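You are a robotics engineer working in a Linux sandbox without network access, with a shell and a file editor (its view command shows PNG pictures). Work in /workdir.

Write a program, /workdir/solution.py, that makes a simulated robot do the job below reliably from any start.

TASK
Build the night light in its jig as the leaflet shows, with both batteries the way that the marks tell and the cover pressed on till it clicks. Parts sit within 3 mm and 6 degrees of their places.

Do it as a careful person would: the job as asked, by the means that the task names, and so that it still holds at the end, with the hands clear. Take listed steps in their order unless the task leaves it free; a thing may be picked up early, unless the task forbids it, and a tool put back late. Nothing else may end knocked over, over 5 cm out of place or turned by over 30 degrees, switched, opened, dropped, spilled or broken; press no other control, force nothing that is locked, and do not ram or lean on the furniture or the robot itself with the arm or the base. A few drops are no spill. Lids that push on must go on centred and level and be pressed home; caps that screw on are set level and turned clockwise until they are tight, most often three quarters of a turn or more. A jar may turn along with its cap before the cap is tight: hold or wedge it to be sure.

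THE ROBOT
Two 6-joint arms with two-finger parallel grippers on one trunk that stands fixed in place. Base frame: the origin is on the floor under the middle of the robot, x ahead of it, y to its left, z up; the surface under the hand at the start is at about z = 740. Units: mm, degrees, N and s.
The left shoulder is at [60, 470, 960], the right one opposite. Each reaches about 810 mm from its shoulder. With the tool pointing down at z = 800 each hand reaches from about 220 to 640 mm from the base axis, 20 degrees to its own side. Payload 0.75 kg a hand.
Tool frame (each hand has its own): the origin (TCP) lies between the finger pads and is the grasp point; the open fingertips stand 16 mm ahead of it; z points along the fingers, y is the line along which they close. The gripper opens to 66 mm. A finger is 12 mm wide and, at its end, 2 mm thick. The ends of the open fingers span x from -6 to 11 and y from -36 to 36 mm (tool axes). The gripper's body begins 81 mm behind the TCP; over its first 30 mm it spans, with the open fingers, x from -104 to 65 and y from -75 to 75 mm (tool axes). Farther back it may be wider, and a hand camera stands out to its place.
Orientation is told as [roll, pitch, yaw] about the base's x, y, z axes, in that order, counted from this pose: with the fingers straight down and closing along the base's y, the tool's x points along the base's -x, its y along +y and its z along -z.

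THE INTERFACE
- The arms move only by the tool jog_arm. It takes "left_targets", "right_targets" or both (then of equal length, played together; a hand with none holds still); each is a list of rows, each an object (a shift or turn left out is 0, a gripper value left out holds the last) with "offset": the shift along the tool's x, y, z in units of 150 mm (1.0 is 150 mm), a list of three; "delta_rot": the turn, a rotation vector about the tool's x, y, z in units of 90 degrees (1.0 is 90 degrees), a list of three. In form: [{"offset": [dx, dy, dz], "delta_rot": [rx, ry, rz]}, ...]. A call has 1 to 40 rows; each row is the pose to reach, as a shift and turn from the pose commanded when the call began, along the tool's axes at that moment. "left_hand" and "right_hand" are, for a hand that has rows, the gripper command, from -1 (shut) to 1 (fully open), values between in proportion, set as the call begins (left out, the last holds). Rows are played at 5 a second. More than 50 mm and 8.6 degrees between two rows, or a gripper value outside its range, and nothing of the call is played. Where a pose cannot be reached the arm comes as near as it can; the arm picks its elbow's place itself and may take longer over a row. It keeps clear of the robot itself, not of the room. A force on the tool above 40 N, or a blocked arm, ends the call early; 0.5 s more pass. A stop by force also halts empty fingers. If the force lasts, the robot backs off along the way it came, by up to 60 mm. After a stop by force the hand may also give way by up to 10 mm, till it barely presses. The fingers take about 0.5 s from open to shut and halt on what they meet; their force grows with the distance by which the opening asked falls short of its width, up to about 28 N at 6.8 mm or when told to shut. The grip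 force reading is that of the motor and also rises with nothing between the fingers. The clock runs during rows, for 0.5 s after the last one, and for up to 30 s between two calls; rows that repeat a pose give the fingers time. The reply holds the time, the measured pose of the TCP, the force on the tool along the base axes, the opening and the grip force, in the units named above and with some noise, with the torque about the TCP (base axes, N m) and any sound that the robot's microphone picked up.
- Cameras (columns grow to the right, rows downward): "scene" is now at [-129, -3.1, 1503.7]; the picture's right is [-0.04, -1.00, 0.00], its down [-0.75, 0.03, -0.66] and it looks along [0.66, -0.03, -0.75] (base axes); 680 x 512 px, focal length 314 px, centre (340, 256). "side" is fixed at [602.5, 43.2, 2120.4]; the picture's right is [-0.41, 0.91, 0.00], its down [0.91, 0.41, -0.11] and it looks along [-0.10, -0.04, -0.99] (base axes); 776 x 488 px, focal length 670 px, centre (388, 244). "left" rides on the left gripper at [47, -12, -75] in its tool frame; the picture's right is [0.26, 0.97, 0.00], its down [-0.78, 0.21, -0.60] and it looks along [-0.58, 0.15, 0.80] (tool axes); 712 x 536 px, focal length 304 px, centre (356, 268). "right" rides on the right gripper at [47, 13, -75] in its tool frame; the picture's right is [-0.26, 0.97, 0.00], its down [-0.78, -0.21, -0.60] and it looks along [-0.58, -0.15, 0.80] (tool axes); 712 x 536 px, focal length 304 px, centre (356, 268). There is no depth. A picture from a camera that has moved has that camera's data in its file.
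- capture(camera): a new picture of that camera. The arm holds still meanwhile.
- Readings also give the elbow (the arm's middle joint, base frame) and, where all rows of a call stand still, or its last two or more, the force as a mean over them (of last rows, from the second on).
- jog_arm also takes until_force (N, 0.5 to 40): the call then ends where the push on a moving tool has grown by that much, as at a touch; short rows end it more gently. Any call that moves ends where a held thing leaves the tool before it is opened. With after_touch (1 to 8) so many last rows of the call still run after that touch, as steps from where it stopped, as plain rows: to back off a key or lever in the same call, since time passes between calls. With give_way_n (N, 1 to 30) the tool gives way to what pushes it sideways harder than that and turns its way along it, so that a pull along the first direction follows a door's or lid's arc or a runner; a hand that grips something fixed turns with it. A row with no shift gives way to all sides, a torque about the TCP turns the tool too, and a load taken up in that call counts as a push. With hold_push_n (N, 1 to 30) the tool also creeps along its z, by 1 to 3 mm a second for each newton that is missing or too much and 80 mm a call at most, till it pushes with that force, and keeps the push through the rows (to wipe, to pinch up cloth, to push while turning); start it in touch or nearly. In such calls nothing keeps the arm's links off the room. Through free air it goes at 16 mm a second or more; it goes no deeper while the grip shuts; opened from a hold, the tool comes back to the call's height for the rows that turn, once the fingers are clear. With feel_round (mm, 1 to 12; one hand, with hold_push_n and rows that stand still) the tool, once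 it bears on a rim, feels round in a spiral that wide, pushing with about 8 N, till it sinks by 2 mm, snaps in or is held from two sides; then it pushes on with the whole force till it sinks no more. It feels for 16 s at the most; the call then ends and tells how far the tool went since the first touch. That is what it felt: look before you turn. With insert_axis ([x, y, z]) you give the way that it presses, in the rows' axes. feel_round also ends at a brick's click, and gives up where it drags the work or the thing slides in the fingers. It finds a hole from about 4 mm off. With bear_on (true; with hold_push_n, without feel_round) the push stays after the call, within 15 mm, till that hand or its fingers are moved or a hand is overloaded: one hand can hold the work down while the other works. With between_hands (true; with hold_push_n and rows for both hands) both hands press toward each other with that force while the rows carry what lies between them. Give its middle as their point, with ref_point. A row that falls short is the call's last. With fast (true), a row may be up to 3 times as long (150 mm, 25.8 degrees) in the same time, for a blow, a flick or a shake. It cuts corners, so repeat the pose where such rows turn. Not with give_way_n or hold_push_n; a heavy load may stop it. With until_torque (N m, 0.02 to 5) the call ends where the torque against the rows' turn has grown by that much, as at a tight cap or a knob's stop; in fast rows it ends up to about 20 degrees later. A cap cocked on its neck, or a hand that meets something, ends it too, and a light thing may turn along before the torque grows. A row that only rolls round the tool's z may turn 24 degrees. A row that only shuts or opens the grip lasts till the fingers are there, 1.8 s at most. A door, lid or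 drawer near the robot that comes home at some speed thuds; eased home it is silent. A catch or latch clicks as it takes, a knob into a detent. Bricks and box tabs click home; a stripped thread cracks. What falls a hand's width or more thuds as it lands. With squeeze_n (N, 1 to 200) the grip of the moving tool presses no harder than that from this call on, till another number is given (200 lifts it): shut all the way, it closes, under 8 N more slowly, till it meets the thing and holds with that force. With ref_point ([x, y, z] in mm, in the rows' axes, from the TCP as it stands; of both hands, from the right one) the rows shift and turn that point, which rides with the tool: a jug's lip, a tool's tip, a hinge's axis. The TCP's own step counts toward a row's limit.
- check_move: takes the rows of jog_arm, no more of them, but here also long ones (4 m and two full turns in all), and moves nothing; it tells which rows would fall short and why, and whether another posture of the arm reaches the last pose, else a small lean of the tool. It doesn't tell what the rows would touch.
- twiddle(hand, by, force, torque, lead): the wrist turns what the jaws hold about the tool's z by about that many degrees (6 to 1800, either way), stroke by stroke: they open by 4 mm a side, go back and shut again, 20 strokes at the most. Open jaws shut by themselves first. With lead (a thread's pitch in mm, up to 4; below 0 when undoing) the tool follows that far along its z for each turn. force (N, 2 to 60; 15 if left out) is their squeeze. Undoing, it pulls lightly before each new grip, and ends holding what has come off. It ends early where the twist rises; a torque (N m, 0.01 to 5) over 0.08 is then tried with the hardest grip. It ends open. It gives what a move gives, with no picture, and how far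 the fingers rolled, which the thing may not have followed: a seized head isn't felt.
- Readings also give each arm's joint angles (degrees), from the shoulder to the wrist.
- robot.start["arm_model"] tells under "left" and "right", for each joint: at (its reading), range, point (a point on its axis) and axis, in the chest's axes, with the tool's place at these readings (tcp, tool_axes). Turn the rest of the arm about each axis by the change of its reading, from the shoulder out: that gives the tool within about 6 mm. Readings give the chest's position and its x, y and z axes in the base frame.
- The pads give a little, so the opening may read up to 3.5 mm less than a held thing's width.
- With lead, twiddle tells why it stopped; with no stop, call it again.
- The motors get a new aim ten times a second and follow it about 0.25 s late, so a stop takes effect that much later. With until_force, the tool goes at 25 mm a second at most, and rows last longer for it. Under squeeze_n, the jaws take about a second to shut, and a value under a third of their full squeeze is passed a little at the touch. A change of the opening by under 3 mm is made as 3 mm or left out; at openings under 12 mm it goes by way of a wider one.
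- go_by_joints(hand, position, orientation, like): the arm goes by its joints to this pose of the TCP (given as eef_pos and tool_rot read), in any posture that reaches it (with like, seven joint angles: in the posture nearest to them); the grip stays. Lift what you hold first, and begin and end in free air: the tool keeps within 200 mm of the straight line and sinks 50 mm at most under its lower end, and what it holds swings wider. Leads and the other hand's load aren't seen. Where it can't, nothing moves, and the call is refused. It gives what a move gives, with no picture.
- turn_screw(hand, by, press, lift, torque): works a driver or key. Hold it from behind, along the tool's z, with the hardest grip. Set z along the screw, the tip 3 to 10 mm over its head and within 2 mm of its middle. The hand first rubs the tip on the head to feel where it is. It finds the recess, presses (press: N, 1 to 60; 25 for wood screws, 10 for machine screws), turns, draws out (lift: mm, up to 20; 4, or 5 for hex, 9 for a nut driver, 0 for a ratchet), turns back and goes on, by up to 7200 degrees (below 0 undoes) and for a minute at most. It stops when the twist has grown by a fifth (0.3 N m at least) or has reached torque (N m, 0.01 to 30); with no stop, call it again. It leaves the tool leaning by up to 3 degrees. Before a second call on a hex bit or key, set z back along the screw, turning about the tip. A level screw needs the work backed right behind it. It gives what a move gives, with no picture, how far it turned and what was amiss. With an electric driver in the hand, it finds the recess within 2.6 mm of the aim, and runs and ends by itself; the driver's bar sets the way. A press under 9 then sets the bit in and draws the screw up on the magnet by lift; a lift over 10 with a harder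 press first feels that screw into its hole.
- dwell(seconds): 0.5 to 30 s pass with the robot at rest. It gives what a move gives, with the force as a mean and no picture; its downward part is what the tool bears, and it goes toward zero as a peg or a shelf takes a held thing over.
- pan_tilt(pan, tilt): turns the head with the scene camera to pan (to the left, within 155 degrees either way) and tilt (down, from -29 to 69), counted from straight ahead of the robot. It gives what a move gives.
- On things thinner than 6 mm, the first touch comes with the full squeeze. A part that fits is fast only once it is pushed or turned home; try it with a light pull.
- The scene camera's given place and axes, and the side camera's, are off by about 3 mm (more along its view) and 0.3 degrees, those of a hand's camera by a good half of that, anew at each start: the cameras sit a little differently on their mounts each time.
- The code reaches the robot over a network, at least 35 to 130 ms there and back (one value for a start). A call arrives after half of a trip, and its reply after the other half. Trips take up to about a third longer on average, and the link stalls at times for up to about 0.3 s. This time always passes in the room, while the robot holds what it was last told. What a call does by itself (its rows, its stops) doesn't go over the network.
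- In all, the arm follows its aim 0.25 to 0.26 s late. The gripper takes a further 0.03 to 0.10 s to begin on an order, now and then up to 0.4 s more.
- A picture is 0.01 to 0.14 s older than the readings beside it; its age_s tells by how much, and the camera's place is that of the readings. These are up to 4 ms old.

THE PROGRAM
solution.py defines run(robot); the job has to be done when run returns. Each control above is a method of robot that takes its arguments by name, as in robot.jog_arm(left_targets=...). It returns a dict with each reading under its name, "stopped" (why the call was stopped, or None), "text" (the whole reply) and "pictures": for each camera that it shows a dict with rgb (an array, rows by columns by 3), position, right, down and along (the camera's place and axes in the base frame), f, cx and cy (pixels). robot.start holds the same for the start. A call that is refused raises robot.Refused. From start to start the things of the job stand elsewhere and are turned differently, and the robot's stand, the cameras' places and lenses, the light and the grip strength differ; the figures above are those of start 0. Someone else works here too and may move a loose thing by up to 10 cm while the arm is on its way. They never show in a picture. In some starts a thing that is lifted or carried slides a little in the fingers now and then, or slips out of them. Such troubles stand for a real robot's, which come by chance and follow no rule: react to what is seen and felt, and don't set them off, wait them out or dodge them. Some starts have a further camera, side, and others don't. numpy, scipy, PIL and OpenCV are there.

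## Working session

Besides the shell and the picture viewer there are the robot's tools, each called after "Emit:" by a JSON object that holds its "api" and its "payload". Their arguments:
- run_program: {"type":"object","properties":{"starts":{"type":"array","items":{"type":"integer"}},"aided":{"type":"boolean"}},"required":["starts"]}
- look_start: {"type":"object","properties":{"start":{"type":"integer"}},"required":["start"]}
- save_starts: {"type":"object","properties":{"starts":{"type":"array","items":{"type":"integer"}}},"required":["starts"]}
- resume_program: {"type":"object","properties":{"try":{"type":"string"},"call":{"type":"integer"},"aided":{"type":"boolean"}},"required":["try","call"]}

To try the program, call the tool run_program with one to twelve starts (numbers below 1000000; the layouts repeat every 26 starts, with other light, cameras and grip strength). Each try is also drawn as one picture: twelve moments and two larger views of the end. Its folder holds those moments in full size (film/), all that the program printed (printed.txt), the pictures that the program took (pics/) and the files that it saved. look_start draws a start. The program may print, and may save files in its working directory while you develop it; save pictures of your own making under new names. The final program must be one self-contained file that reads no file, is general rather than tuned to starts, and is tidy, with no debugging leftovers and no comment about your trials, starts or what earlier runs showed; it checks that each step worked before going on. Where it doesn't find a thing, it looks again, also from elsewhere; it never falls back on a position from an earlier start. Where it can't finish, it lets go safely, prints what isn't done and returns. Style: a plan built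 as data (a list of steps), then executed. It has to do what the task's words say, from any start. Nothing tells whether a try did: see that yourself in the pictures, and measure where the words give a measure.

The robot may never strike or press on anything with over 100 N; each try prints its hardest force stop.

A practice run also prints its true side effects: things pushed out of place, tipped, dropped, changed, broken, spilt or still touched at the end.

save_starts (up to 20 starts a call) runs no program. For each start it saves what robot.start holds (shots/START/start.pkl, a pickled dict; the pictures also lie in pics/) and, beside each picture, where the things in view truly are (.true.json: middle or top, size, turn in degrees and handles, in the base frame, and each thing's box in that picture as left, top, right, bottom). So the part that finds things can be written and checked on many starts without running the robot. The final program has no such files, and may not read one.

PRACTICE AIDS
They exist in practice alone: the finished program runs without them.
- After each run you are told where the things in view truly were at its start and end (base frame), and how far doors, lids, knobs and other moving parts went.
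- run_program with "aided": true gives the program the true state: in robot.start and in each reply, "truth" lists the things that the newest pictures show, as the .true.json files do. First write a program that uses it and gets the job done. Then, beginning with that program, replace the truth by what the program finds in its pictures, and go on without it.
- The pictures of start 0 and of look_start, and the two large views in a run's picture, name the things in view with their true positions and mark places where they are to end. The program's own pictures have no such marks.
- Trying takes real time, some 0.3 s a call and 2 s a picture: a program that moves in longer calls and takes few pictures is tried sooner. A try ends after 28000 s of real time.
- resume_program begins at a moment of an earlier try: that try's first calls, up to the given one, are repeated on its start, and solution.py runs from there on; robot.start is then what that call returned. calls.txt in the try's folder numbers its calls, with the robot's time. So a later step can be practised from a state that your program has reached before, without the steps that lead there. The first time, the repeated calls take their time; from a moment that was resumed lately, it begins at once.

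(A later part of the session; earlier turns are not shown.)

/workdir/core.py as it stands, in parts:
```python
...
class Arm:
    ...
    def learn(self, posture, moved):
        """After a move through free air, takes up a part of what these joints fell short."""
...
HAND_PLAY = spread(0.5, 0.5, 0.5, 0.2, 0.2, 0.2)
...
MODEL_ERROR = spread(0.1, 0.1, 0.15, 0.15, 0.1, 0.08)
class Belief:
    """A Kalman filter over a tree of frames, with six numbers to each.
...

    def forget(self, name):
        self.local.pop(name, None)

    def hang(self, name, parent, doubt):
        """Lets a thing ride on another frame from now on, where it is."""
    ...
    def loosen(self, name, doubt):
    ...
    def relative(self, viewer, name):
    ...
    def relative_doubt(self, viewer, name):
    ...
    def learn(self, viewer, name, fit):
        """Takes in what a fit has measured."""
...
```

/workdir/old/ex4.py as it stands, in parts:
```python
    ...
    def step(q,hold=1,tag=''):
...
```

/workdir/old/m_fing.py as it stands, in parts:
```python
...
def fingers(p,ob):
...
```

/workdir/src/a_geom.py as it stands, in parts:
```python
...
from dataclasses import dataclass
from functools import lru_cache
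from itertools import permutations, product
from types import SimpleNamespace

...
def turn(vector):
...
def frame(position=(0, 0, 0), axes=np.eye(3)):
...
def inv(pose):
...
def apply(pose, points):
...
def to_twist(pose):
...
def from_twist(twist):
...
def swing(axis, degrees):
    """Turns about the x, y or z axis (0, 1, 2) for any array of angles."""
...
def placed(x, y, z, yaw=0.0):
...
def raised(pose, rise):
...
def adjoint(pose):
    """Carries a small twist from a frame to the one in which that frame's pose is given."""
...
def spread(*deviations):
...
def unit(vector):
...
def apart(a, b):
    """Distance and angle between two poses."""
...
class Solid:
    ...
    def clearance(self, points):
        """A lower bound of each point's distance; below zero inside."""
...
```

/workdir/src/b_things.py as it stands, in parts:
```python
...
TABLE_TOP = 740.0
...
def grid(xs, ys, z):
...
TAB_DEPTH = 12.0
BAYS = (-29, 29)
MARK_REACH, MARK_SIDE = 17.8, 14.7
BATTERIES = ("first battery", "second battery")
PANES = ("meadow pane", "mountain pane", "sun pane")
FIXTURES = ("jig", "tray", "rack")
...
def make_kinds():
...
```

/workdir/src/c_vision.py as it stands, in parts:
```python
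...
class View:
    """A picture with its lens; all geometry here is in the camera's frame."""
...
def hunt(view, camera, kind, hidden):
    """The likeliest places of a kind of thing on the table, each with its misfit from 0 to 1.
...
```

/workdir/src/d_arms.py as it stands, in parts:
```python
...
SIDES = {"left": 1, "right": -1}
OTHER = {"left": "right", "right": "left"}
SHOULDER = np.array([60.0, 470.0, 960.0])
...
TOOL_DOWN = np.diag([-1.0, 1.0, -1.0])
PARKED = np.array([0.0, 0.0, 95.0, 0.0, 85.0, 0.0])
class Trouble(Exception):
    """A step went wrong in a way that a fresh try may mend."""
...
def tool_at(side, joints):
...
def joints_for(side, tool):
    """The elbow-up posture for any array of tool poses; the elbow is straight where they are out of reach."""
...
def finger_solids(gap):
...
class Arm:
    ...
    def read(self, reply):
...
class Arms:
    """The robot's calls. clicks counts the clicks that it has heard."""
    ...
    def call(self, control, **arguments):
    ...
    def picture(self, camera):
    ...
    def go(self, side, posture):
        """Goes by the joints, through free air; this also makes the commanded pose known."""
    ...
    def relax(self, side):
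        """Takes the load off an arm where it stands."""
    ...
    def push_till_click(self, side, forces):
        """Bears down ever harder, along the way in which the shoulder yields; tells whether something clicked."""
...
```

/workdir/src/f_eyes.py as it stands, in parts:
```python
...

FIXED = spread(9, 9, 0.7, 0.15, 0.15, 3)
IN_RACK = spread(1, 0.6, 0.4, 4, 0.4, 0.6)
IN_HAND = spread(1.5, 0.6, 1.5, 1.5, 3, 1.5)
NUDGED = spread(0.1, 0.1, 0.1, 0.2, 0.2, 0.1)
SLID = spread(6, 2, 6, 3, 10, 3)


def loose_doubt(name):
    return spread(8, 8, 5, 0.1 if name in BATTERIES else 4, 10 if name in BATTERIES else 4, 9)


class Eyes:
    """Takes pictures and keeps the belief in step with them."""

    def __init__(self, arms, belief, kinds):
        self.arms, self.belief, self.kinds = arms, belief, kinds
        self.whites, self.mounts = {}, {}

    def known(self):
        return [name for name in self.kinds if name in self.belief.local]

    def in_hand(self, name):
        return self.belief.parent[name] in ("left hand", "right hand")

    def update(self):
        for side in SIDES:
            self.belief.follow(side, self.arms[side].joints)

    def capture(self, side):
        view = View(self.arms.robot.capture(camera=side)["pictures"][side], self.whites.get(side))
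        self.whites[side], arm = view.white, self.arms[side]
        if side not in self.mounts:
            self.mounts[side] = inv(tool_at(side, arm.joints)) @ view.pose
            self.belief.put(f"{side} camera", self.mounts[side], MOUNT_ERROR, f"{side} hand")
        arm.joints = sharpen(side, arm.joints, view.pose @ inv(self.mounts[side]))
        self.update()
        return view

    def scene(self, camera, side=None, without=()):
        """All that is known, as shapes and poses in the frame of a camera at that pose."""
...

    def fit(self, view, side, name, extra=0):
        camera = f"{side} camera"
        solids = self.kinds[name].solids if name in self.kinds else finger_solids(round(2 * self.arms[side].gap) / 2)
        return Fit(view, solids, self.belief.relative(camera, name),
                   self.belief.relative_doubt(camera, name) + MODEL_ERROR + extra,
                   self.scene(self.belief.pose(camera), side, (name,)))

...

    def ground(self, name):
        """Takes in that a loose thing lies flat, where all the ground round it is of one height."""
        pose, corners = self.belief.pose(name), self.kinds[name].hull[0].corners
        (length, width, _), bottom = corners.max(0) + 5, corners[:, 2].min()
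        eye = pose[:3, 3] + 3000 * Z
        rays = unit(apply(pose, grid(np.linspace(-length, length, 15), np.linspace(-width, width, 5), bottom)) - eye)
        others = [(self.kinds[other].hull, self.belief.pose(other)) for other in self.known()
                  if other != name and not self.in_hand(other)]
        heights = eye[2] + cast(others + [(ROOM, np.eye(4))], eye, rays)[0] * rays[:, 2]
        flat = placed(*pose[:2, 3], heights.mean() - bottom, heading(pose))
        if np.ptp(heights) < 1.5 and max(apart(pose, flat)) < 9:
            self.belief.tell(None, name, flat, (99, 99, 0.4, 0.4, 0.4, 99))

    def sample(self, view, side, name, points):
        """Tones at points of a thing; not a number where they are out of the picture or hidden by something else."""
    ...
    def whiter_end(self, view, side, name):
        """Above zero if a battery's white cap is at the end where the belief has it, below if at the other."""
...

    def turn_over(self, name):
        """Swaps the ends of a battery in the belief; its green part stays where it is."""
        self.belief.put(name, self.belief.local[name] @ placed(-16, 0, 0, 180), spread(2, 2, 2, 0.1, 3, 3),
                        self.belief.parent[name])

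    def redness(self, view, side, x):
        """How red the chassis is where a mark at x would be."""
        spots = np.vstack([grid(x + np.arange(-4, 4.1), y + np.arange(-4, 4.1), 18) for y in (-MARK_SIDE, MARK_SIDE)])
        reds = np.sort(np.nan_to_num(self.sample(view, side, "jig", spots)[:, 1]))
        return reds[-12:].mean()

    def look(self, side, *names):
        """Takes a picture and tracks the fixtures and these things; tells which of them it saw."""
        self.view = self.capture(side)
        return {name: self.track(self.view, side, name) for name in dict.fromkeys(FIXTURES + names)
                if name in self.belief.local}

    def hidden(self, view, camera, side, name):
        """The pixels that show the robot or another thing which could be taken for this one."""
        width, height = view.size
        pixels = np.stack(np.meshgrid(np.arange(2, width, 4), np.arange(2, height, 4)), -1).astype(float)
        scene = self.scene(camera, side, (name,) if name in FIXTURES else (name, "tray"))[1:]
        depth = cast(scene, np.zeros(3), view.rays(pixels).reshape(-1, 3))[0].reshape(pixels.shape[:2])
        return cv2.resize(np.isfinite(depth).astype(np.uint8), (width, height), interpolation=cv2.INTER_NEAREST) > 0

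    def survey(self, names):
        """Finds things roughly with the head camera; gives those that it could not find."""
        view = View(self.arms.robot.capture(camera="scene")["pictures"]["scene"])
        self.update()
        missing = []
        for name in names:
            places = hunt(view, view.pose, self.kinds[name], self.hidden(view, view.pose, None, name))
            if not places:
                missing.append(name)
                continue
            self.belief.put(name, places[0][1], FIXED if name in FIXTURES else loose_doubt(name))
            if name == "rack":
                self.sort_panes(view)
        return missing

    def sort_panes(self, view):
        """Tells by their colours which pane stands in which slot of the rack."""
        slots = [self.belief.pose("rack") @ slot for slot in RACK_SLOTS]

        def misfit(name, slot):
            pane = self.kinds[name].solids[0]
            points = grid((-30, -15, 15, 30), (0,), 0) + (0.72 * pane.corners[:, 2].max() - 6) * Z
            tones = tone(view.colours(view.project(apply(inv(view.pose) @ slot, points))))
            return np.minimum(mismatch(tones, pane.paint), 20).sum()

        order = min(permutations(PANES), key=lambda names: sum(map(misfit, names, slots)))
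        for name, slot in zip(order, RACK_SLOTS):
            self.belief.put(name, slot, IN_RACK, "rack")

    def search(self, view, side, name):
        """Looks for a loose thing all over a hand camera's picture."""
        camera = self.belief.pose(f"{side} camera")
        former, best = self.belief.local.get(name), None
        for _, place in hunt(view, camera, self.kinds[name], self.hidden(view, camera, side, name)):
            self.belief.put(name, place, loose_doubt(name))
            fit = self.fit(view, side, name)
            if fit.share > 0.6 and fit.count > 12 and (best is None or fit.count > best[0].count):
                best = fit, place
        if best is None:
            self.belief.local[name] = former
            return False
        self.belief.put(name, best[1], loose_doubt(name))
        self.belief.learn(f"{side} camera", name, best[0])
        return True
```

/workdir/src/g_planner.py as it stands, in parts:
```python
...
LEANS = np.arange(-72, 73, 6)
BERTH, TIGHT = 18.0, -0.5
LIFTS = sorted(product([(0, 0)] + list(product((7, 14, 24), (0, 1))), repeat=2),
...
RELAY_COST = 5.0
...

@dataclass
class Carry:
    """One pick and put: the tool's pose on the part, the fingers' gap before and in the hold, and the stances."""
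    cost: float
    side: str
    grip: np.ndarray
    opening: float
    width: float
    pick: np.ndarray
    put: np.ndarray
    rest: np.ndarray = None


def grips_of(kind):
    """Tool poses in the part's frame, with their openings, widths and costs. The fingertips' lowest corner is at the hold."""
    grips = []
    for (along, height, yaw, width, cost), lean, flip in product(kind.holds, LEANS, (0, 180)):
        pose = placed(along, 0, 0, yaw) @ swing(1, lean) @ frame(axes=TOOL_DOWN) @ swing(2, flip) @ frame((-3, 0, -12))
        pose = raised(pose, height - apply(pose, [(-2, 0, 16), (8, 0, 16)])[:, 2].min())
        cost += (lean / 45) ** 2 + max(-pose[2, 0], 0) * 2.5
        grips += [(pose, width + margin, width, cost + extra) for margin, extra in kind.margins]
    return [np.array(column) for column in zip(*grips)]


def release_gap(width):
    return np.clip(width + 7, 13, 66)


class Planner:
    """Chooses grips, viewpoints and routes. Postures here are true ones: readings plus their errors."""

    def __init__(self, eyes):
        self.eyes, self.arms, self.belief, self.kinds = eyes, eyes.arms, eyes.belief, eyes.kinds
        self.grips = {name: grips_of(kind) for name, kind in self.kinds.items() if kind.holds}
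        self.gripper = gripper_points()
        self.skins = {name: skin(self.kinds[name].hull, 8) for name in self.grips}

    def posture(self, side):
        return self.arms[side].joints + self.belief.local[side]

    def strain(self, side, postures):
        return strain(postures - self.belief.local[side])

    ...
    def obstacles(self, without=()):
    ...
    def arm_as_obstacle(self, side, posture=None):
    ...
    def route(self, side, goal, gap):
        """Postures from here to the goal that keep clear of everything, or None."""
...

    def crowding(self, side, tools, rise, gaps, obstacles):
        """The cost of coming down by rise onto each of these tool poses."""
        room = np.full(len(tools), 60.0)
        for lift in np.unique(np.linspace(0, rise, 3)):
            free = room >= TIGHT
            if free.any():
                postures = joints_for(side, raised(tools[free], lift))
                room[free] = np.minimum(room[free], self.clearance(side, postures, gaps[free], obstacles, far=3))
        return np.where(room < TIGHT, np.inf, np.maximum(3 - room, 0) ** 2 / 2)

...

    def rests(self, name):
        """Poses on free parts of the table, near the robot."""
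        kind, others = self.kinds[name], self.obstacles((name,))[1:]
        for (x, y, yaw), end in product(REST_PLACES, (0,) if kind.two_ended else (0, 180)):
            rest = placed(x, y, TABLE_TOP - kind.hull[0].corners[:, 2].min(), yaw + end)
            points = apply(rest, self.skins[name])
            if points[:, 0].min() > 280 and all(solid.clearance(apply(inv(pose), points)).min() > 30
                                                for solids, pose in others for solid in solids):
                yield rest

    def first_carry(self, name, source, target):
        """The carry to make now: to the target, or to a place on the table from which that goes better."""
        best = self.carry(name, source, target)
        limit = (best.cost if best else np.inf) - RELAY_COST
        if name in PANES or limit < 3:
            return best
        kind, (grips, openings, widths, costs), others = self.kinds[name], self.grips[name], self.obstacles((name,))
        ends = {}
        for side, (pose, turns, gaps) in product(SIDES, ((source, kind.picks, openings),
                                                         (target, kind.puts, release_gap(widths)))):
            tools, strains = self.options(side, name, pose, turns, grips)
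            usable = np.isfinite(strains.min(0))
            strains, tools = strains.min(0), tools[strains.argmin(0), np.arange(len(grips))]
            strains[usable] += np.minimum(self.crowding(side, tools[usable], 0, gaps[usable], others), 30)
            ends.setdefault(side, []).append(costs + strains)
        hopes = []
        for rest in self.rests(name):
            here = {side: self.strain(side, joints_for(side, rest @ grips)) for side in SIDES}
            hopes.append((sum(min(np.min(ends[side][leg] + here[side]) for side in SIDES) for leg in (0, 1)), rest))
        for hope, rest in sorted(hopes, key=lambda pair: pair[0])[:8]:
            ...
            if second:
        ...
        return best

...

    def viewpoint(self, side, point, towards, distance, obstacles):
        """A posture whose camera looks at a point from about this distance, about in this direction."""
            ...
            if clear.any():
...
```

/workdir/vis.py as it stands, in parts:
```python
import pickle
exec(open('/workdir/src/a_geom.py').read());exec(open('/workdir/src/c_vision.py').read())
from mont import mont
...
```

```bash
cd /workdir && cat > ed.py <<'E'
def sub(path,old,new,count=1):
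    path='/workdir/src/'+path;s=open(path).read();assert old in s,(path,old[:60]);open(path,'w').write(s.replace(old,new,count))
def span(path,a,b,new):
    path='/workdir/src/'+path;s=open(path).read();i=s.index(a);j=s.index(b,i) if b else len(s);open(path,'w').write(s[:i]+new+s[j:])
E
python - <<'E'
from ed import *
P='f_eyes.py'
span(P,'FIXED = ','    def known','''FIXED = spread(9, 9, 0.7, 0.15, 0.15, 3)
IN_SLOT = spread(1, 0.6, 0.4, 3, 0.4, 0.6)
LET_GO = spread(1.5, 1, 1.5, 1.5, 2, 1)
NUDGED = spread(0.1, 0.1, 0.1, 0.2, 0.2, 0.1)
BENT = spread(3, 3, 3, 1, 1, 1)
PADS = frame((3, 0, 10))
PINCHED = spread(1, 0.3, 1, 0.8, 2, 0.6)
SLID = spread(4, 0.3, 4, 1.5, 8, 1)
FEW = 12


def loose_doubt(name):
    return spread(8, 8, 5, 0.1 if name in BATTERIES else 4, 10 if name in BATTERIES else 4, 9)


def pad_doubt(hold, doubt):
    """Carries a doubt about a held part from the finger pads to the part's own frame."""
    lever = adjoint(inv(hold) @ PADS)
    return lever @ doubt @ lever.T


class Eyes:
    """Takes pictures and keeps the belief in step with them."""

    def __init__(self, arms, belief, kinds):
        self.arms, self.belief, self.kinds = arms, belief, kinds
        self.whites, self.mounts, self.votes, self.fixed = {}, {}, {}, set(FIXTURES)

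''')
sub(P,'View(self.arms.robot.capture(camera=side)["pictures"][side], self.whites.get(side))','View(self.arms.picture(side), self.whites.get(side))')
sub(P,'View(self.arms.robot.capture(camera="scene")["pictures"]["scene"])','View(self.arms.picture("scene"))')
sub(P,'IN_RACK','IN_SLOT')
span(P,'    def fit(self','    def ground','''    def fit(self, view, side, name):
        """The best match near where the belief has a thing, from several beginnings where that is vague."""
        camera, kind = f"{side} camera", self.kinds.get(name)
        solids = kind.solids if kind else finger_solids(round(2 * self.arms[side].gap) / 2)
        guess, doubt = self.belief.relative(camera, name), self.belief.relative_doubt(camera, name) + MODEL_ERROR
        match = partial(Fit, view, solids, guess, doubt, self.scene(self.belief.pose(camera), side, (name,)))
        fits, best = [match(guess, 1)], partial(max, key=attrgetter("merit"))
        if fits[0].expected < FEW:
            return fits[0]
        if fits[0].share < 0.8:
            scale = np.repeat([1, np.radians(solids[0].radius)], 3)
            sizes, ways = np.linalg.eigh(doubt * np.outer(scale, scale))
            fits += [match(guess @ from_twist(sign * np.sqrt(size) * way / scale), 0.6)
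                     for size, way in zip(sizes[3:], ways.T[3:]) if size > 2.5 ** 2 for sign in (-1.3, 1.3)]
        for echo in kind.echoes if kind else ():
            if unit(echo) @ doubt[:3, :3] @ unit(echo) > 1.5 ** 2:
                pose = best(fits).pose
                fits += [match(pose @ frame(sign * echo), 0.3) for sign in (-1, 1)]
        return best(fits)

    def suspect(self, side, name):
        """Which frame may have moved, and how much, when a thing is not quite where it should be."""
        if name in self.fixed or name not in self.kinds:
            return f"{side} hand", BENT
        return name, pad_doubt(self.belief.local[name], SLID) if self.in_hand(name) else loose_doubt(name)

    def track(self, view, side, name):
        """Refines a thing's pose. True if it was seen, False if it is missing, None if it is out of sight."""
        camera = f"{side} camera"
        if np.linalg.norm(self.belief.relative(camera, name)[:3, 3]) > 420:
            return None
        movable = name in self.kinds and name not in self.fixed
        if movable:
            self.belief.loosen(name, pad_doubt(self.belief.local[name], NUDGED) if self.in_hand(name) else NUDGED)
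        fit = self.fit(view, side, name)
        if fit.expected < FEW:
            return None
        if fit.share < 0.7 or fit.surprise > 3.5:
            doubt = self.belief.doubt.copy()
            self.belief.loosen(*self.suspect(side, name))
            second = self.fit(view, side, name)
            if second.share > 0.62 and second.merit > fit.merit + 8:
                fit = second
            else:
                self.belief.doubt = doubt
        if fit.share < 0.55 or fit.surprise > 5:
            return False
        self.belief.learn(camera, name, fit)
        if movable and self.belief.parent[name] is None:
            self.ground(name)
        return True

''')
span(P,'    def turn_over','    def redness','''    def check_ends(self, view, side, name):
        """Swaps the ends of a battery in the belief if most pictures speak for that; its green part stays in place."""
        votes = self.votes.get(name, 0) + np.clip(self.whiter_end(view, side, name), -0.4, 0.4)
        self.votes[name] = min(abs(votes), 0.8)
        if votes < 0:
            self.belief.put(name, self.belief.local[name] @ placed(-16, 0, 0, 180), spread(2, 2, 2, 0.1, 3, 3),
                            self.belief.parent[name])
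            self.track(view, side, name)

''')
span(P,'    def look(self','    def hidden','''    def look(self, side, *names):
        """Takes a picture and tracks the fixtures and these things; tells what track does for the last one."""
        self.view, seen = self.capture(side), None
        for name in dict.fromkeys(FIXTURES + names):
            seen = self.track(self.view, side, name) if name in self.belief.local else None
            if seen and name in BATTERIES:
                self.check_ends(self.view, side, name)
        return seen

    def forget(self, name):
        self.belief.forget(name)
        self.votes.pop(name, None)

    def take_hold(self, side, name, across):
        """Takes in that the fingers have shut on a part along this axis of it, which lines it up with them."""
        hold = self.belief.relative(f"{side} hand", name)
        axis = hold[:3, :3] @ across
        hold = PADS @ frame(axes=turn(np.degrees(np.cross(axis, Y) * np.sign(axis[1])))) @ inv(PADS) @ hold
        hold = frame(-hold[1, 3] * Y) @ hold
        self.belief.put(name, hold, pad_doubt(hold, PINCHED), f"{side} hand")

''')
sub(P,'''        scene = self.scene(camera, side, (name,) if name in FIXTURES else (name, "tray"))[1:]''','''        scene = self.scene(camera, side, (name,) if name in FIXTURES else (name, "tray", "jig"))[1:]''')
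span(P,'    def survey(self','    def sort_panes','''    def survey(self, names):
        """Finds things roughly with the head camera."""
        view = View(self.arms.picture("scene"))
        self.update()
        for name in names:
            places = hunt(view, view.pose, self.kinds[name], self.hidden(view, view.pose, None, name))
            if places:
                self.belief.put(name, places[0][1], FIXED if name in FIXTURES else loose_doubt(name))
                if name == "rack":
                    self.sort_panes(view)

''')
span(P,'    def search(self',None,'''    def search(self, side, name):
        """Looks for a loose thing all over the last picture of a hand's camera; tells whether it is there."""
        camera, found = self.belief.pose(f"{side} camera"), []
        self.forget(name)
        for _, place in hunt(self.view, camera, self.kinds[name], self.hidden(self.view, camera, side, name)):
            self.belief.put(name, place, loose_doubt(name))
            fit = self.fit(self.view, side, name)
            if fit.share > 0.62 and fit.count > FEW:
                found.append((fit.merit, camera @ fit.pose))
        self.forget(name)
        if found:
            self.belief.put(name, max(found, key=itemgetter(0))[1], loose_doubt(name) / 4)
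        return bool(found)
''')
sub('a_geom.py','''from functools import lru_cache
from itertools import permutations, product
''','''from functools import lru_cache, partial
from itertools import permutations, product
from operator import attrgetter, itemgetter
''')

P='g_planner.py'
span(P,'@dataclass\nclass Carry','def release_gap','''@dataclass
class Carry:
    """One pick and put: the tool's pose on the part, the fingers' gap before and in the hold, and the pick's stance.

    rest is where the part is laid down, unless it goes to its seat.
    """
    name: str
    cost: float
    side: str
    grip: np.ndarray
    opening: float
    width: float
    stance: np.ndarray
    rest: np.ndarray = None


@dataclass
class Leg:
    """One end of a carry: for each stance and grip the tool's pose and its cost, with what the fingers must miss."""
    tools: np.ndarray
    costs: np.ndarray
    gaps: np.ndarray
    obstacles: list
    leeway: float


def grips_of(holds, margins=((0, 0),)):
    """Tool poses in the part's frame, with their openings, widths and costs. The fingertips' lowest corner is at the hold."""
    grips = []
    for (along, height, yaw, width, cost), lean, flip in product(holds, LEANS, (0, 180)):
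        pose = placed(along, 0, 0, yaw) @ swing(1, lean) @ frame(axes=TOOL_DOWN) @ swing(2, flip) @ frame((-3, 0, -12))
        pose = raised(pose, height - apply(pose, [(-2, 0, 16), (8, 0, 16)])[:, 2].min())
        cost += (lean / 45) ** 2 + max(-pose[2, 0], 0) * 2.5
        grips += [(pose, width + margin, width, cost + extra) for margin, extra in margins]
    return [np.array(column) for column in zip(*grips)]


''')
sub(P,'grips_of(kind) for name','grips_of(kind.holds, kind.margins) for name')
sub(P,'''    def strain(self, side, postures):
        return strain(postures - self.belief.local[side])''','''    def strain(self, side, postures, leeway=0.0):
        return strain(postures - self.belief.local[side], leeway)''')
span(P,'    def crowding','    def rests','''    def crowding(self, side, tools, rise, gaps, obstacles, leeway=0.0):
        """The cost of coming down by rise onto each of these tool poses."""
        room, least = np.full(len(tools), 60.0), TIGHT - 6 * leeway
        for lift in np.unique(np.linspace(0, rise, 3)):
            free = room >= least
            if free.any():
                postures = joints_for(side, raised(tools[free], lift))
                room[free] = np.minimum(room[free], self.clearance(side, postures, gaps[free], obstacles, far=3))
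        return np.where(room < least, np.inf, np.maximum(3 - room, 0) ** 2 / 2)

    def leg(self, side, name, pose, stances, grips, gaps, obstacles, leeway=0.0):
        turns, costs = stances
        tools = pose @ turns[:, None] @ grips
        strains = [self.strain(side, joints_for(side, raised(tools, rise)), leeway) for rise in (0, self.kinds[name].headroom)]
        return Leg(tools, costs[:, None] + np.maximum(*strains), gaps, obstacles, leeway)

    def cheapest(self, side, name, legs, grip_costs, limit=np.inf):
        """The cost, the best grip and a stance for each leg, or None.

        Crowding is slow to reckon and so is added only where it may change the choice.
        """
        checked = [np.zeros(leg.costs.shape, bool) for leg in legs]
        while True:
            totals = grip_costs + sum(leg.costs.min(0) for leg in legs)
            grips = np.argsort(totals)[:40]
            grips = grips[totals[grips] < limit]
            if not len(grips):
                return None
            stances = [np.argmin(leg.costs[:, grips], 0) for leg in legs]
            waiting = [~done[stance, grips] for done, stance in zip(checked, stances)]
            if not any(wait[0] for wait in waiting):
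                return totals[grips[0]], grips[0], [stance[0] for stance in stances]
            for leg, done, stance, wait in zip(legs, checked, stances, waiting):
                chosen = stance[wait], grips[wait]
                leg.costs[chosen] += self.crowding(side, leg.tools[chosen], self.kinds[name].headroom, leg.gaps[chosen[1]],
                                                   leg.obstacles, leg.leeway)
                done[chosen] = True

    def carry(self, name, source, target, limit=np.inf, without=()):
        """The best way for one hand to take a part from one pose to another."""
        kind, (grips, openings, widths, costs) = self.kinds[name], self.grips[name]
        others, best = self.obstacles((name, *without)), None
        for side in SIDES:
            legs = [self.leg(side, name, source, kind.picks, grips, openings, others + [(kind.hull, source)]),
                    self.leg(side, name, target, kind.puts, grips, release_gap(widths), others)]
            found = self.cheapest(side, name, legs, costs, best.cost if best else limit)
            if found:
                cost, grip, (stance, _) = found
                best = Carry(name, cost, side, grips[grip], openings[grip], widths[grip], kind.picks[0][stance])
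        return best

''')
span(P,'    def first_carry','    def viewpoint','''    def relay(self, name, target, limit=np.inf):
        """The first of two carries to the target, by way of a place on the table."""
        kind, (grips, openings, widths, costs), others = self.kinds[name], self.grips[name], self.obstacles((name,))
        source, ends, hopes, best = self.belief.pose(name), {side: [] for side in SIDES}, [], None
        for side, (pose, turns, gaps) in product(SIDES, ((source, kind.picks, openings),
                                                         (target, kind.puts, release_gap(widths)))):
            leg = self.leg(side, name, pose, turns, grips, gaps, others)
            strains, tools = leg.costs.min(0), leg.tools[leg.costs.argmin(0), np.arange(len(grips))]
            usable = np.isfinite(strains)
            strains[usable] += np.minimum(self.crowding(side, tools[usable], 0, gaps[usable], others), 30)
            ends[side].append(costs + strains)
        for rest in self.rests(name):
            here = {side: self.strain(side, joints_for(side, rest @ grips)) for side in SIDES}
            hopes.append((sum(min(np.min(ends[side][end] + here[side]) for side in SIDES) for end in (0, 1)), rest))
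        for hope, rest in sorted(hopes, key=itemgetter(0))[:8]:
            first = self.carry(name, source, rest, limit) if hope < limit else None
            second = first and self.carry(name, rest, target, limit - first.cost)
            if second:
                best, first.rest, limit = first, rest, first.cost + second.cost - 1
        return best

    def first_carry(self, name, target):
        """The carry to make now: to the target, or to a place on the table from which that goes better."""
        direct = self.carry(name, self.belief.pose(name), target)
        limit = (direct.cost if direct else np.inf) - RELAY_COST
        return direct if name in PANES or limit < 3 else self.relay(name, target, limit) or direct

    def in_the_way(self, name, other):
        """Whether a part can't be taken anywhere as things are, but could without the other one."""
        source = self.belief.pose(name)
        return not self.carry(name, source, source) and bool(self.carry(name, source, source, without=(other,)))

    def put(self, carry, target):
        """The cost and the stance with which the part in the hand gets best to a target, or None."""
        name, puts = carry.name, self.kinds[carry.name].puts
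        leg = self.leg(carry.side, name, target, puts, inv(self.belief.local[name])[None],
                       release_gap(np.array([carry.width])), self.obstacles(), LEEWAY)
        found = self.cheapest(carry.side, name, [leg], np.zeros(1))
        return found and (found[0], puts[0][found[2][0]])

    def nearest_rest(self, carry):
        """A place on the table for the part in the hand, or None."""
        here = self.belief.pose(carry.name)
        rests = sorted(self.rests(carry.name), key=lambda rest: np.dot(apart(here, rest), [1, 2]))
        offers = [(put[0], rest) for rest in rests[:60] if (put := self.put(carry, rest))]
        return min(offers, key=itemgetter(0))[1] if offers else None

    def touch(self, name, near):
        """A hand, its pose on a part and its gap for pressing that home, or None; the near hand is preferred."""
        kind, offers = self.kinds[name], []
        grips, gaps, _, costs = grips_of(kind.presses)
        for side in SIDES:
            leg = self.leg(side, name, self.belief.pose(name), kind.picks, grips, gaps, self.obstacles((name,)))
            if found := self.cheapest(side, name, [leg], costs + 2 * (side != near)):
                cost, grip, (stance,) = found
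                offers.append((cost, side, kind.picks[0][stance] @ grips[grip], gaps[grip]))
        return min(offers, key=itemgetter(0))[1:] if offers else None

''')
sub(P,'BERTH, TIGHT = 18.0, -0.5','BERTH, TIGHT, LEEWAY = 18.0, -0.5, 0.25')
E
cat > src/h_hands.py <<'E'


# ---------------------------------------------------------------- moving

def line(start, end, pace):
    """Poses from start (left out) to end, at most pace mm or pace / 3 degrees apart."""
    twist = to_twist(inv(start) @ end)
    shares = np.linspace(0, 1, int(np.abs(twist * [1, 1, 1, 3, 3, 3]).max() / pace) + 2)[1:]
    return [start @ from_twist(share * twist) for share in shares]


class Hands:
    """Moves the hands, and what they hold, to poses in the belief. A node is any frame that rides on an arm."""

    def __init__(self, planner):
        self.planner, self.eyes, self.arms, self.belief = planner, planner.eyes, planner.arms, planner.belief

    def posture_for(self, side, node, pose):
        """The true posture that brings a node to a pose."""
        return joints_for(side, pose @ self.belief.relative(node, side))

    def wished(self, side, node):
        """Where a node was last sent."""
        arm = self.arms[side]
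        return tool_at(side, arm.sent - arm.trim + self.belief.local[side]) @ self.belief.relative(side, node)

    def height(self, node, goal):
        return self.belief.pose(node)[2, 3] - goal[2, 3]

    def follow(self, side, postures, calm=0):
        self.arms.follow(side, postures - self.belief.local[side], calm)
        self.eyes.update()

    def grip(self, side, gap):
        self.arms.grip(side, gap)
        self.eyes.update()

    def travel(self, side, posture, alone=False):
        """Goes through free air; if there is no way, it first rises and then sends the other arm off."""
        remedies = [lambda: self.rise(side, 30)] + [lambda: self.park(OTHER[side], True)] * (not alone)
        while (way := self.planner.route(side, posture, self.arms[side].gap)) is None:
            if not remedies:
                raise Trouble(f"the {side} arm has no free way")
            remedies.pop()()
        self.arms[side].trim = np.zeros(6)
        self.follow(side, way)

    def park(self, side, alone=False):
        if np.abs(self.arms[side].joints - PARKED).max() > 8:
            self.travel(side, PARKED, alone)

    def watch(self, side, point, towards, distance, avoid=()):
        """Takes a hand's camera to where it looks at a point; tells whether there is such a place."""
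        posture = self.planner.viewpoint(side, point, towards, distance, self.planner.obstacles() + list(avoid))
        if posture is not None:
            self.travel(side, posture)
        return posture is not None

    def slide(self, side, node, goal, pace=4.0):
        self.follow(side, self.posture_for(side, node, np.array(line(self.wished(side, node), goal, pace))))

    def rise(self, side, height):
        start = self.wished(side, side)
        poses = line(start, raised(start, height / 3), 3) + line(raised(start, height / 3), raised(start, height), 8)
        self.follow(side, self.posture_for(side, side, np.array(poses)))

    def come(self, side, node, goal, drop=9.0):
        """Comes straight down onto a pose from drop above it; so the joints' friction always acts the same way."""
        start, top = self.wished(side, node), raised(goal, drop)
        if apart(start, goal)[1] > 15 or np.isinf(self.planner.strain(side, self.posture_for(side, node, goal), 1.4 * LEEWAY)):
            raise Trouble(f"the {side} arm can't get there from where it stands")
        lifted, descent = raised(start, max(top[2, 3] - start[2, 3], 0)), line(top, goal, 2.3)
        poses = line(start, lifted, 5) + line(lifted, top, 5) + [top] + descent
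        self.follow(side, self.posture_for(side, node, np.array(poses)), len(descent))

    def trim(self, side, node, goal, share):
        """Takes up a share of how far a node has missed a pose, for the next moves."""
        arm, miss = self.arms[side], self.posture_for(side, node, goal) - self.planner.posture(side)
        arm.trim = np.clip(arm.trim + share * miss, -1.5, 1.5)

    def sink(self, side, node, goal, slack):
        """Lowers a node till it is at a pose, or held up so that the command lies slack mm deeper."""
        level = self.wished(side, node)[2, 3] - goal[2, 3]
        while (height := self.height(node, goal)) > 0.7 and height - level < slack - 1:
            level = max(level - 5, height - slack, min(level - height, -1))
            self.slide(side, node, raised(goal, level), 2.3)
E
cat > src/i_builder.py <<'E'


# ---------------------------------------------------------------- the job

SEATS = {**{name: ("jig", placed(bay, 0, 25)) for name, bay in zip(BATTERIES, BAYS)},
         "light bar": ("jig", placed(0, 0, 33)), "cover": ("jig", placed(0, 0, 13.8)),
         **{name: ("cover", placed(0, y, 42.4 - TAB_DEPTH)) for name, y in zip(PANES, (-12, 0, 12))}}
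IN_SEAT = spread(0.5, 0.5, 0.3, 0.3, 0.2, 0.3)
LOOSE_PARTS = ("cover", "light bar") + BATTERIES
HEAD_POSES = ((0, 49), (18, 42), (-18, 42))
JIG_VIEWS = (((0.5, -0.6, -1), 260), ((0.7, -0.2, -0.9), 200), ((0.2, -0.5, -1), 170))
SCAN_SPOTS = ((400, 120), (400, 340), (640, 340), (640, 120))
FEELERS = [(0, 0)] * 3 + [(0, 0.6), (0, -0.6), (0.8, 0), (-0.8, 0), (0, 1.1), (0, -1.1), (0, 0)]
ROUNDS = 12


class Builder:
    """The actions of the plan. Each does what is next for its aim, and returns True once it has checked that."""

    def __init__(self, robot):
        self.arms = Arms(robot)
        self.kinds, self.belief = make_kinds(), Belief(self.arms)
        self.eyes = Eyes(self.arms, self.belief, self.kinds)
        self.planner = Planner(self.eyes)
        self.hands = Hands(self.planner)
        self.seats, self.reds = dict(SEATS), np.zeros(len(BAYS))
        self.carry, self.last_side, self.clicked, self.pressed = None, "left", set(), set()

    def carry_out(self, action, *details):
        """Repeats an action till it has worked; gives what went wrong last if it never does."""
        reason = "it would not stay in place"
        for _ in range(ROUNDS):
            try:
                self.steady()
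                if action(self, *details):
                    return None
            except Trouble as trouble:
                reason = str(trouble)
        return reason

    def steady(self):
        """Takes up the arms again after a stop, and notices a part that has left the fingers."""
        for side in SIDES:
            if self.arms[side].aim is None:
                self.arms.relax(side)
        self.eyes.update()
        if self.carry and not self.gripped(self.carry):
            name = self.carry.name
            self.release(None)
            self.belief.loosen(name, loose_doubt(name))

    # -------------------------------- getting ready

    def make_way(self):
        for side in sorted(SIDES, key=lambda side: -SIDES[side] * self.belief.pose(side)[1, 3]):
            self.arms.go(side, PARKED)
        return all(np.abs(self.arms[side].joints - PARKED).max() < 8 for side in SIDES)

    def survey(self, names):
        """Looks for things with the head camera, from several sides if need be."""
        for pan, tilt in HEAD_POSES:
            if missing := [name for name in names if name not in self.belief.local]:
                self.arms.call("pan_tilt", pan=pan, tilt=tilt)
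                self.eyes.survey(missing)

    def take_stock(self):
        self.survey(FIXTURES + ("leaflet",) + LOOSE_PARTS)
        if any(name not in self.belief.local for name in FIXTURES):
            raise Trouble("the jig, the tray or the rack is not in sight")
        found = [name for name in BATTERIES if name in self.belief.local]
        for name, pose in zip(found, sorted(map(self.belief.pose, found), key=lambda pose: -pose[1, 3])):
            self.belief.put(name, pose, loose_doubt(name))
        return True

    def study_jig(self, side):
        """Learns an arm's errors from pictures of its own fingers and of the jig, and reads the marks in the bays."""
        for gap in (44, 66):
            self.hands.grip(side, gap)
            self.eyes.track(self.eyes.capture(side), side, f"{side} hand")
        sightings = 0
        for towards, distance in JIG_VIEWS:
            if sightings < 2 or np.abs(self.reds).min() < 0.15:
                self.hands.watch(side, apply(self.belief.pose("jig"), 18 * Z), towards * np.array([1, SIDES[side], 1]), distance)
                if self.eyes.look(side, "jig"):
                    sightings += 1
                    self.reds += [self.eyes.redness(side, bay + MARK_REACH) - self.eyes.redness(side, bay - MARK_REACH)
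                                  for bay in BAYS]
        self.hands.park(side)
        if sightings < 2 or np.abs(self.reds).min() < 0.15:
            raise Trouble("the jig and its marks could not be made out")
        for name, red in zip(BATTERIES, self.reds):
            self.seats[name] = "jig", SEATS[name][1] @ swing(2, 0 if red > 0 else 180)
        return True

    # -------------------------------- finding a part

    def look_down(self, point, distance):
        """Takes the nearer hand's camera over a point; gives that hand."""
        side = "left" if point[1] > 0 else "right"
        outward = unit((point - SHOULDER * [1, SIDES[side], 1]) * [1, 1, 0])
        self.hands.grip(side, 66)
        self.hands.watch(side, point, 0.3 * outward - Z, distance)
        return side

    def inspect(self, name):
        """Looks at a part from close by, and checks that its loose neighbours still lie where they did."""
        if name not in self.belief.local:
            return False
        side = self.look_down(self.belief.pose(name)[:3, 3], 180)
        seen = self.eyes.look(side, name)
        for other in LOOSE_PARTS:
            if other != name and other in self.belief.local and self.belief.parent[other] is None:
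                pose = self.belief.pose(other)
                if self.eyes.track(self.eyes.view, side, other) is False and not self.eyes.search(side, other):
                    self.belief.put(other, pose, loose_doubt(other))
        return seen or name in LOOSE_PARTS and self.eyes.search(side, name) and self.eyes.look(side, name)

    def locate(self, name):
        """Finds a part: where it was last seen, else with the head camera, else with the hands' cameras all over the table."""
        if self.belief.parent.get(name) == self.seats[name][0] and name in self.belief.local and self.look_both(name):
            return
        if self.inspect(name):
            return
        if name in LOOSE_PARTS:
            self.eyes.forget(name)
            self.withdraw()
            self.survey((name,))
            if self.inspect(name):
                return
            for sign, (x, y) in product(SIDES.values(), SCAN_SPOTS):
                side = self.look_down(np.array([x, sign * y, TABLE_TOP]), 300)
                self.eyes.look(side)
                if self.eyes.search(side, name) and self.inspect(name):
                    return
        raise Trouble(f"the {name} is nowhere to be seen")

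    def look_both(self, name):
        """Tracks a part and what it sits on, first with the watching hand; tells whether either camera saw it."""
        return any([self.eyes.look(side, self.seats[name][0], name) for side in (OTHER[self.last_side], self.last_side)])

    def target(self, name):
        base, place = self.seats[name]
        return self.belief.pose(base) @ place

    def misfit(self, name, goal):
        """How far the worse end of a part lies over a pose, and how far beside it."""
        ends = np.outer((-1, 1), self.kinds[name].hull[-1].corners[:, 0].max() * X)
        here, there = apply(self.belief.pose(name), ends), apply(goal, ends)
        offsets = min([here - there, here - there[::-1]][:1 + self.kinds[name].two_ended], key=np.linalg.norm)
        return offsets[:, 2].max(), np.linalg.norm(offsets[:, :2], axis=1).max()

    # -------------------------------- handling a part

    def gripped(self, carry):
        return carry.width - min(5, 0.7 * carry.width) < self.arms[carry.side].gap < carry.width + 4

    def line_up(self, side, node, goal, rises, look):
        """Comes down toward a goal in stages, and looks before each."""
        for rise in rises:
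            look()
            self.hands.come(side, node, raised(goal(), rise))
            self.hands.trim(side, node, raised(goal(), rise), 0.7)

    def reach(self, side, name, grip, gap, rises):
        """Brings the fingers down to a pose on a part that lies still."""
        hand, planned = f"{side} hand", self.belief.pose(name)

        def goal():
            return self.belief.pose(name) @ grip

        def look():
            if self.eyes.look(side, name) is False or max(apart(planned, self.belief.pose(name))) > 8:
                self.hands.rise(side, 25)
                raise Trouble(f"the {name} is not where it was")

        self.last_side = side
        self.hands.grip(side, gap)
        self.hands.travel(side, self.hands.posture_for(side, hand, raised(goal(), self.kinds[name].headroom)))
        self.line_up(side, hand, goal, rises, look)
        self.hands.come(side, hand, raised(goal(), 0.5), rises[-1])
        self.hands.sink(side, hand, goal(), 4)

    def pick(self, carry):
        name, side, headroom = carry.name, carry.side, self.kinds[carry.name].headroom
        self.reach(side, name, carry.stance @ carry.grip, carry.opening, (headroom - 9, headroom - 9, 6))
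        self.hands.grip(side, 0)
        if not self.gripped(carry):
            self.hands.grip(side, carry.opening)
            self.hands.rise(side, headroom)
            self.belief.loosen(name, loose_doubt(name))
            raise Trouble(f"the fingers missed the {name}")
        self.carry = carry
        self.clicked.discard(name)
        self.pressed.discard(name)
        self.eyes.take_hold(side, name, carry.grip[:3, 1])
        self.hands.rise(side, headroom)

    def release(self, parent):
        """Opens the fingers and draws them off; the part is then taken to rest on the parent."""
        carry = self.carry
        self.hands.grip(carry.side, release_gap(carry.width))
        self.belief.hang(carry.name, parent, LET_GO)
        self.carry = None
        self.hands.rise(carry.side, self.kinds[carry.name].headroom)

    def bring(self, target):
        """Carries the part in the hand over a target; gives the stance in which it is to be put there."""
        name, side = self.carry.name, self.carry.side
        put = self.planner.put(self.carry, target)
        if not put:
            self.carry.rest = None if name in PANES else self.planner.nearest_rest(self.carry)
            raise Trouble(f"the {name} can't be put down as it is held")
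        self.hands.travel(side, self.hands.posture_for(side, name, raised(target @ put[1], self.kinds[name].headroom)))
        self.belief.loosen(name, pad_doubt(self.belief.local[name], SLID) / 4)
        return put[1]

    def lay_down(self):
        name, side, rest = self.carry.name, self.carry.side, self.carry.rest
        goal = rest @ self.bring(rest)
        self.line_up(side, name, lambda: goal, (12,), lambda: self.eyes.look(side, name))
        self.hands.come(side, name, raised(goal, 2))
        self.hands.sink(side, name, raised(goal, -6), 6)
        self.release(None)

    def insert(self):
        """Sets the part in the hand lightly on its seat, again and again till the guides have it, and lets it go."""
        name, side = self.carry.name, self.carry.side
        kind, stance, clicks = self.kinds[name], self.bring(self.target(name)), self.arms.clicks

        def goal():
            return self.target(name) @ stance

        def look():
            if not self.look_both(name):
                raise Trouble(f"the {name} can't be seen in the hand")

        avoid = [shape for rise in (0, kind.headroom) for shape in
                 self.planner.arm_as_obstacle(side, self.hands.posture_for(side, name, raised(goal(), rise)))]
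        self.hands.grip(OTHER[side], 66)
        self.hands.watch(OTHER[side], goal()[:3, 3] + kind.entry * Z, np.array([0.35, SIDES[side], -0.75]), 200, avoid)
        self.line_up(side, name, goal, (kind.headroom - 9, kind.entry + 7), look)
        look()
        for x, y in FEELERS:
            aim = goal() @ frame((x, y, 0))
            self.hands.come(side, name, raised(aim, kind.entry - 3))
            self.hands.sink(side, name, aim, 7)
            self.hands.trim(side, name, raised(aim, self.hands.height(name, aim)), 0.4)
            self.belief.loosen(f"{side} hand", HAND_PLAY)
            self.belief.loosen(name, pad_doubt(self.belief.local[name], PINCHED) / 2)
            look()
            if self.misfit(name, goal())[0] < kind.caught:
                break
        else:
            self.hands.rise(side, kind.headroom)
            self.carry.rest = None if name in PANES else self.planner.nearest_rest(self.carry)
            raise Trouble(f"the {name} does not go into its seat")
        if kind.forces and (self.arms.clicks > clicks or self.arms.push_till_click(side, kind.forces[0])):
            self.clicked.add(name)
        self.release(self.seats[name][0])

    def press(self, name):
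        """Presses a part home with the fingertips."""
        self.pressed.add(name)
        if touch := self.planner.touch(name, self.last_side):
            side, grip, gap = touch
            clicks = self.arms.clicks
            self.reach(side, name, grip, gap, (16, 8))
            if self.arms.clicks > clicks or self.arms.push_till_click(side, self.kinds[name].forces[1]):
                self.clicked.add(name)
            self.hands.rise(side, self.kinds[name].headroom)
            self.belief.loosen(name, 4 * LET_GO)

    def choose_carry(self, name):
        """The next carry for a part, or for another one that lies in its way."""
        if carry := self.planner.first_carry(name, self.target(name)):
            return carry
        for other in LOOSE_PARTS:
            if other in self.belief.local and other not in (name, *self.eyes.fixed) and self.planner.in_the_way(name, other):
                self.locate(other)
                if carry := self.planner.relay(other, self.target(other)):
                    return carry
        raise Trouble(f"neither hand can take the {name} to its seat")

    def seat(self, name):
        kind = self.kinds[name]
        if not self.carry:
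            self.locate(name)
            over, beside = self.misfit(name, self.target(name))
            if kind.forces and over < kind.caught and beside < 3.5 and name not in self.clicked | self.pressed:
                self.press(name)
                return False
            if over < (1 if kind.forces and name not in self.clicked else 2) and beside < 2.5:
                base, place = self.seats[name]
                self.belief.put(name, place, IN_SLOT if name in PANES else IN_SEAT, base)
                self.eyes.fixed.add(name)
                return True
            self.pick(self.choose_carry(name))
        if self.carry.rest is None:
            self.insert()
        else:
            self.lay_down()
        return False

    def withdraw(self):
        for side in (OTHER[self.last_side], self.last_side):
            self.hands.park(side)
        return True


PLAN = [("move the arms out of the head camera's view", Builder.make_way),
        ("find the things on the table", Builder.take_stock),
        ("study the jig with the left hand", Builder.study_jig, "left"),
        ("study the jig with the right hand", Builder.study_jig, "right"),
        *[(f"fit the {name}", Builder.seat, name) for name in SEATS],
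        ("take the hands clear", Builder.withdraw)]


def run(robot):
    builder = Builder(robot)
    for index, (_, action, *details) in enumerate(PLAN):
        if reason := builder.carry_out(action, *details):
            print(f"Stopped because {reason}. Not done: " + "; ".join(step[0] for step in PLAN[index:]))
            return
    print("The night light is built.")
E
python - <<'E'
from ed import *
span('f_eyes.py','    def redness','    def look(self','''    def redness(self, side, x):
        """How red the chassis is, in the last picture, where a mark at x would be."""
        spots = np.vstack([grid(x + np.arange(-4, 4.1), y + np.arange(-4, 4.1), 18) for y in (-MARK_SIDE, MARK_SIDE)])
        reds = np.sort(np.nan_to_num(self.sample(self.view, side, "jig", spots)[:, 1]))
        return reds[-12:].mean()

''')
span('f_eyes.py','    def look(self','    def forget','''    def look(self, side, *names):
        """Takes a picture and tracks the fixtures and these things; tells what track does for the last one."""
        self.view, seen = self.capture(side), {}
        for name in dict.fromkeys(FIXTURES + names):
            seen[name] = self.track(self.view, side, name) if name in self.belief.local else None
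            if seen[name] and name in BATTERIES:
                self.check_ends(self.view, side, name)
        return seen[names[-1]] if names else None

''')
E
```

```text
(no output)
```

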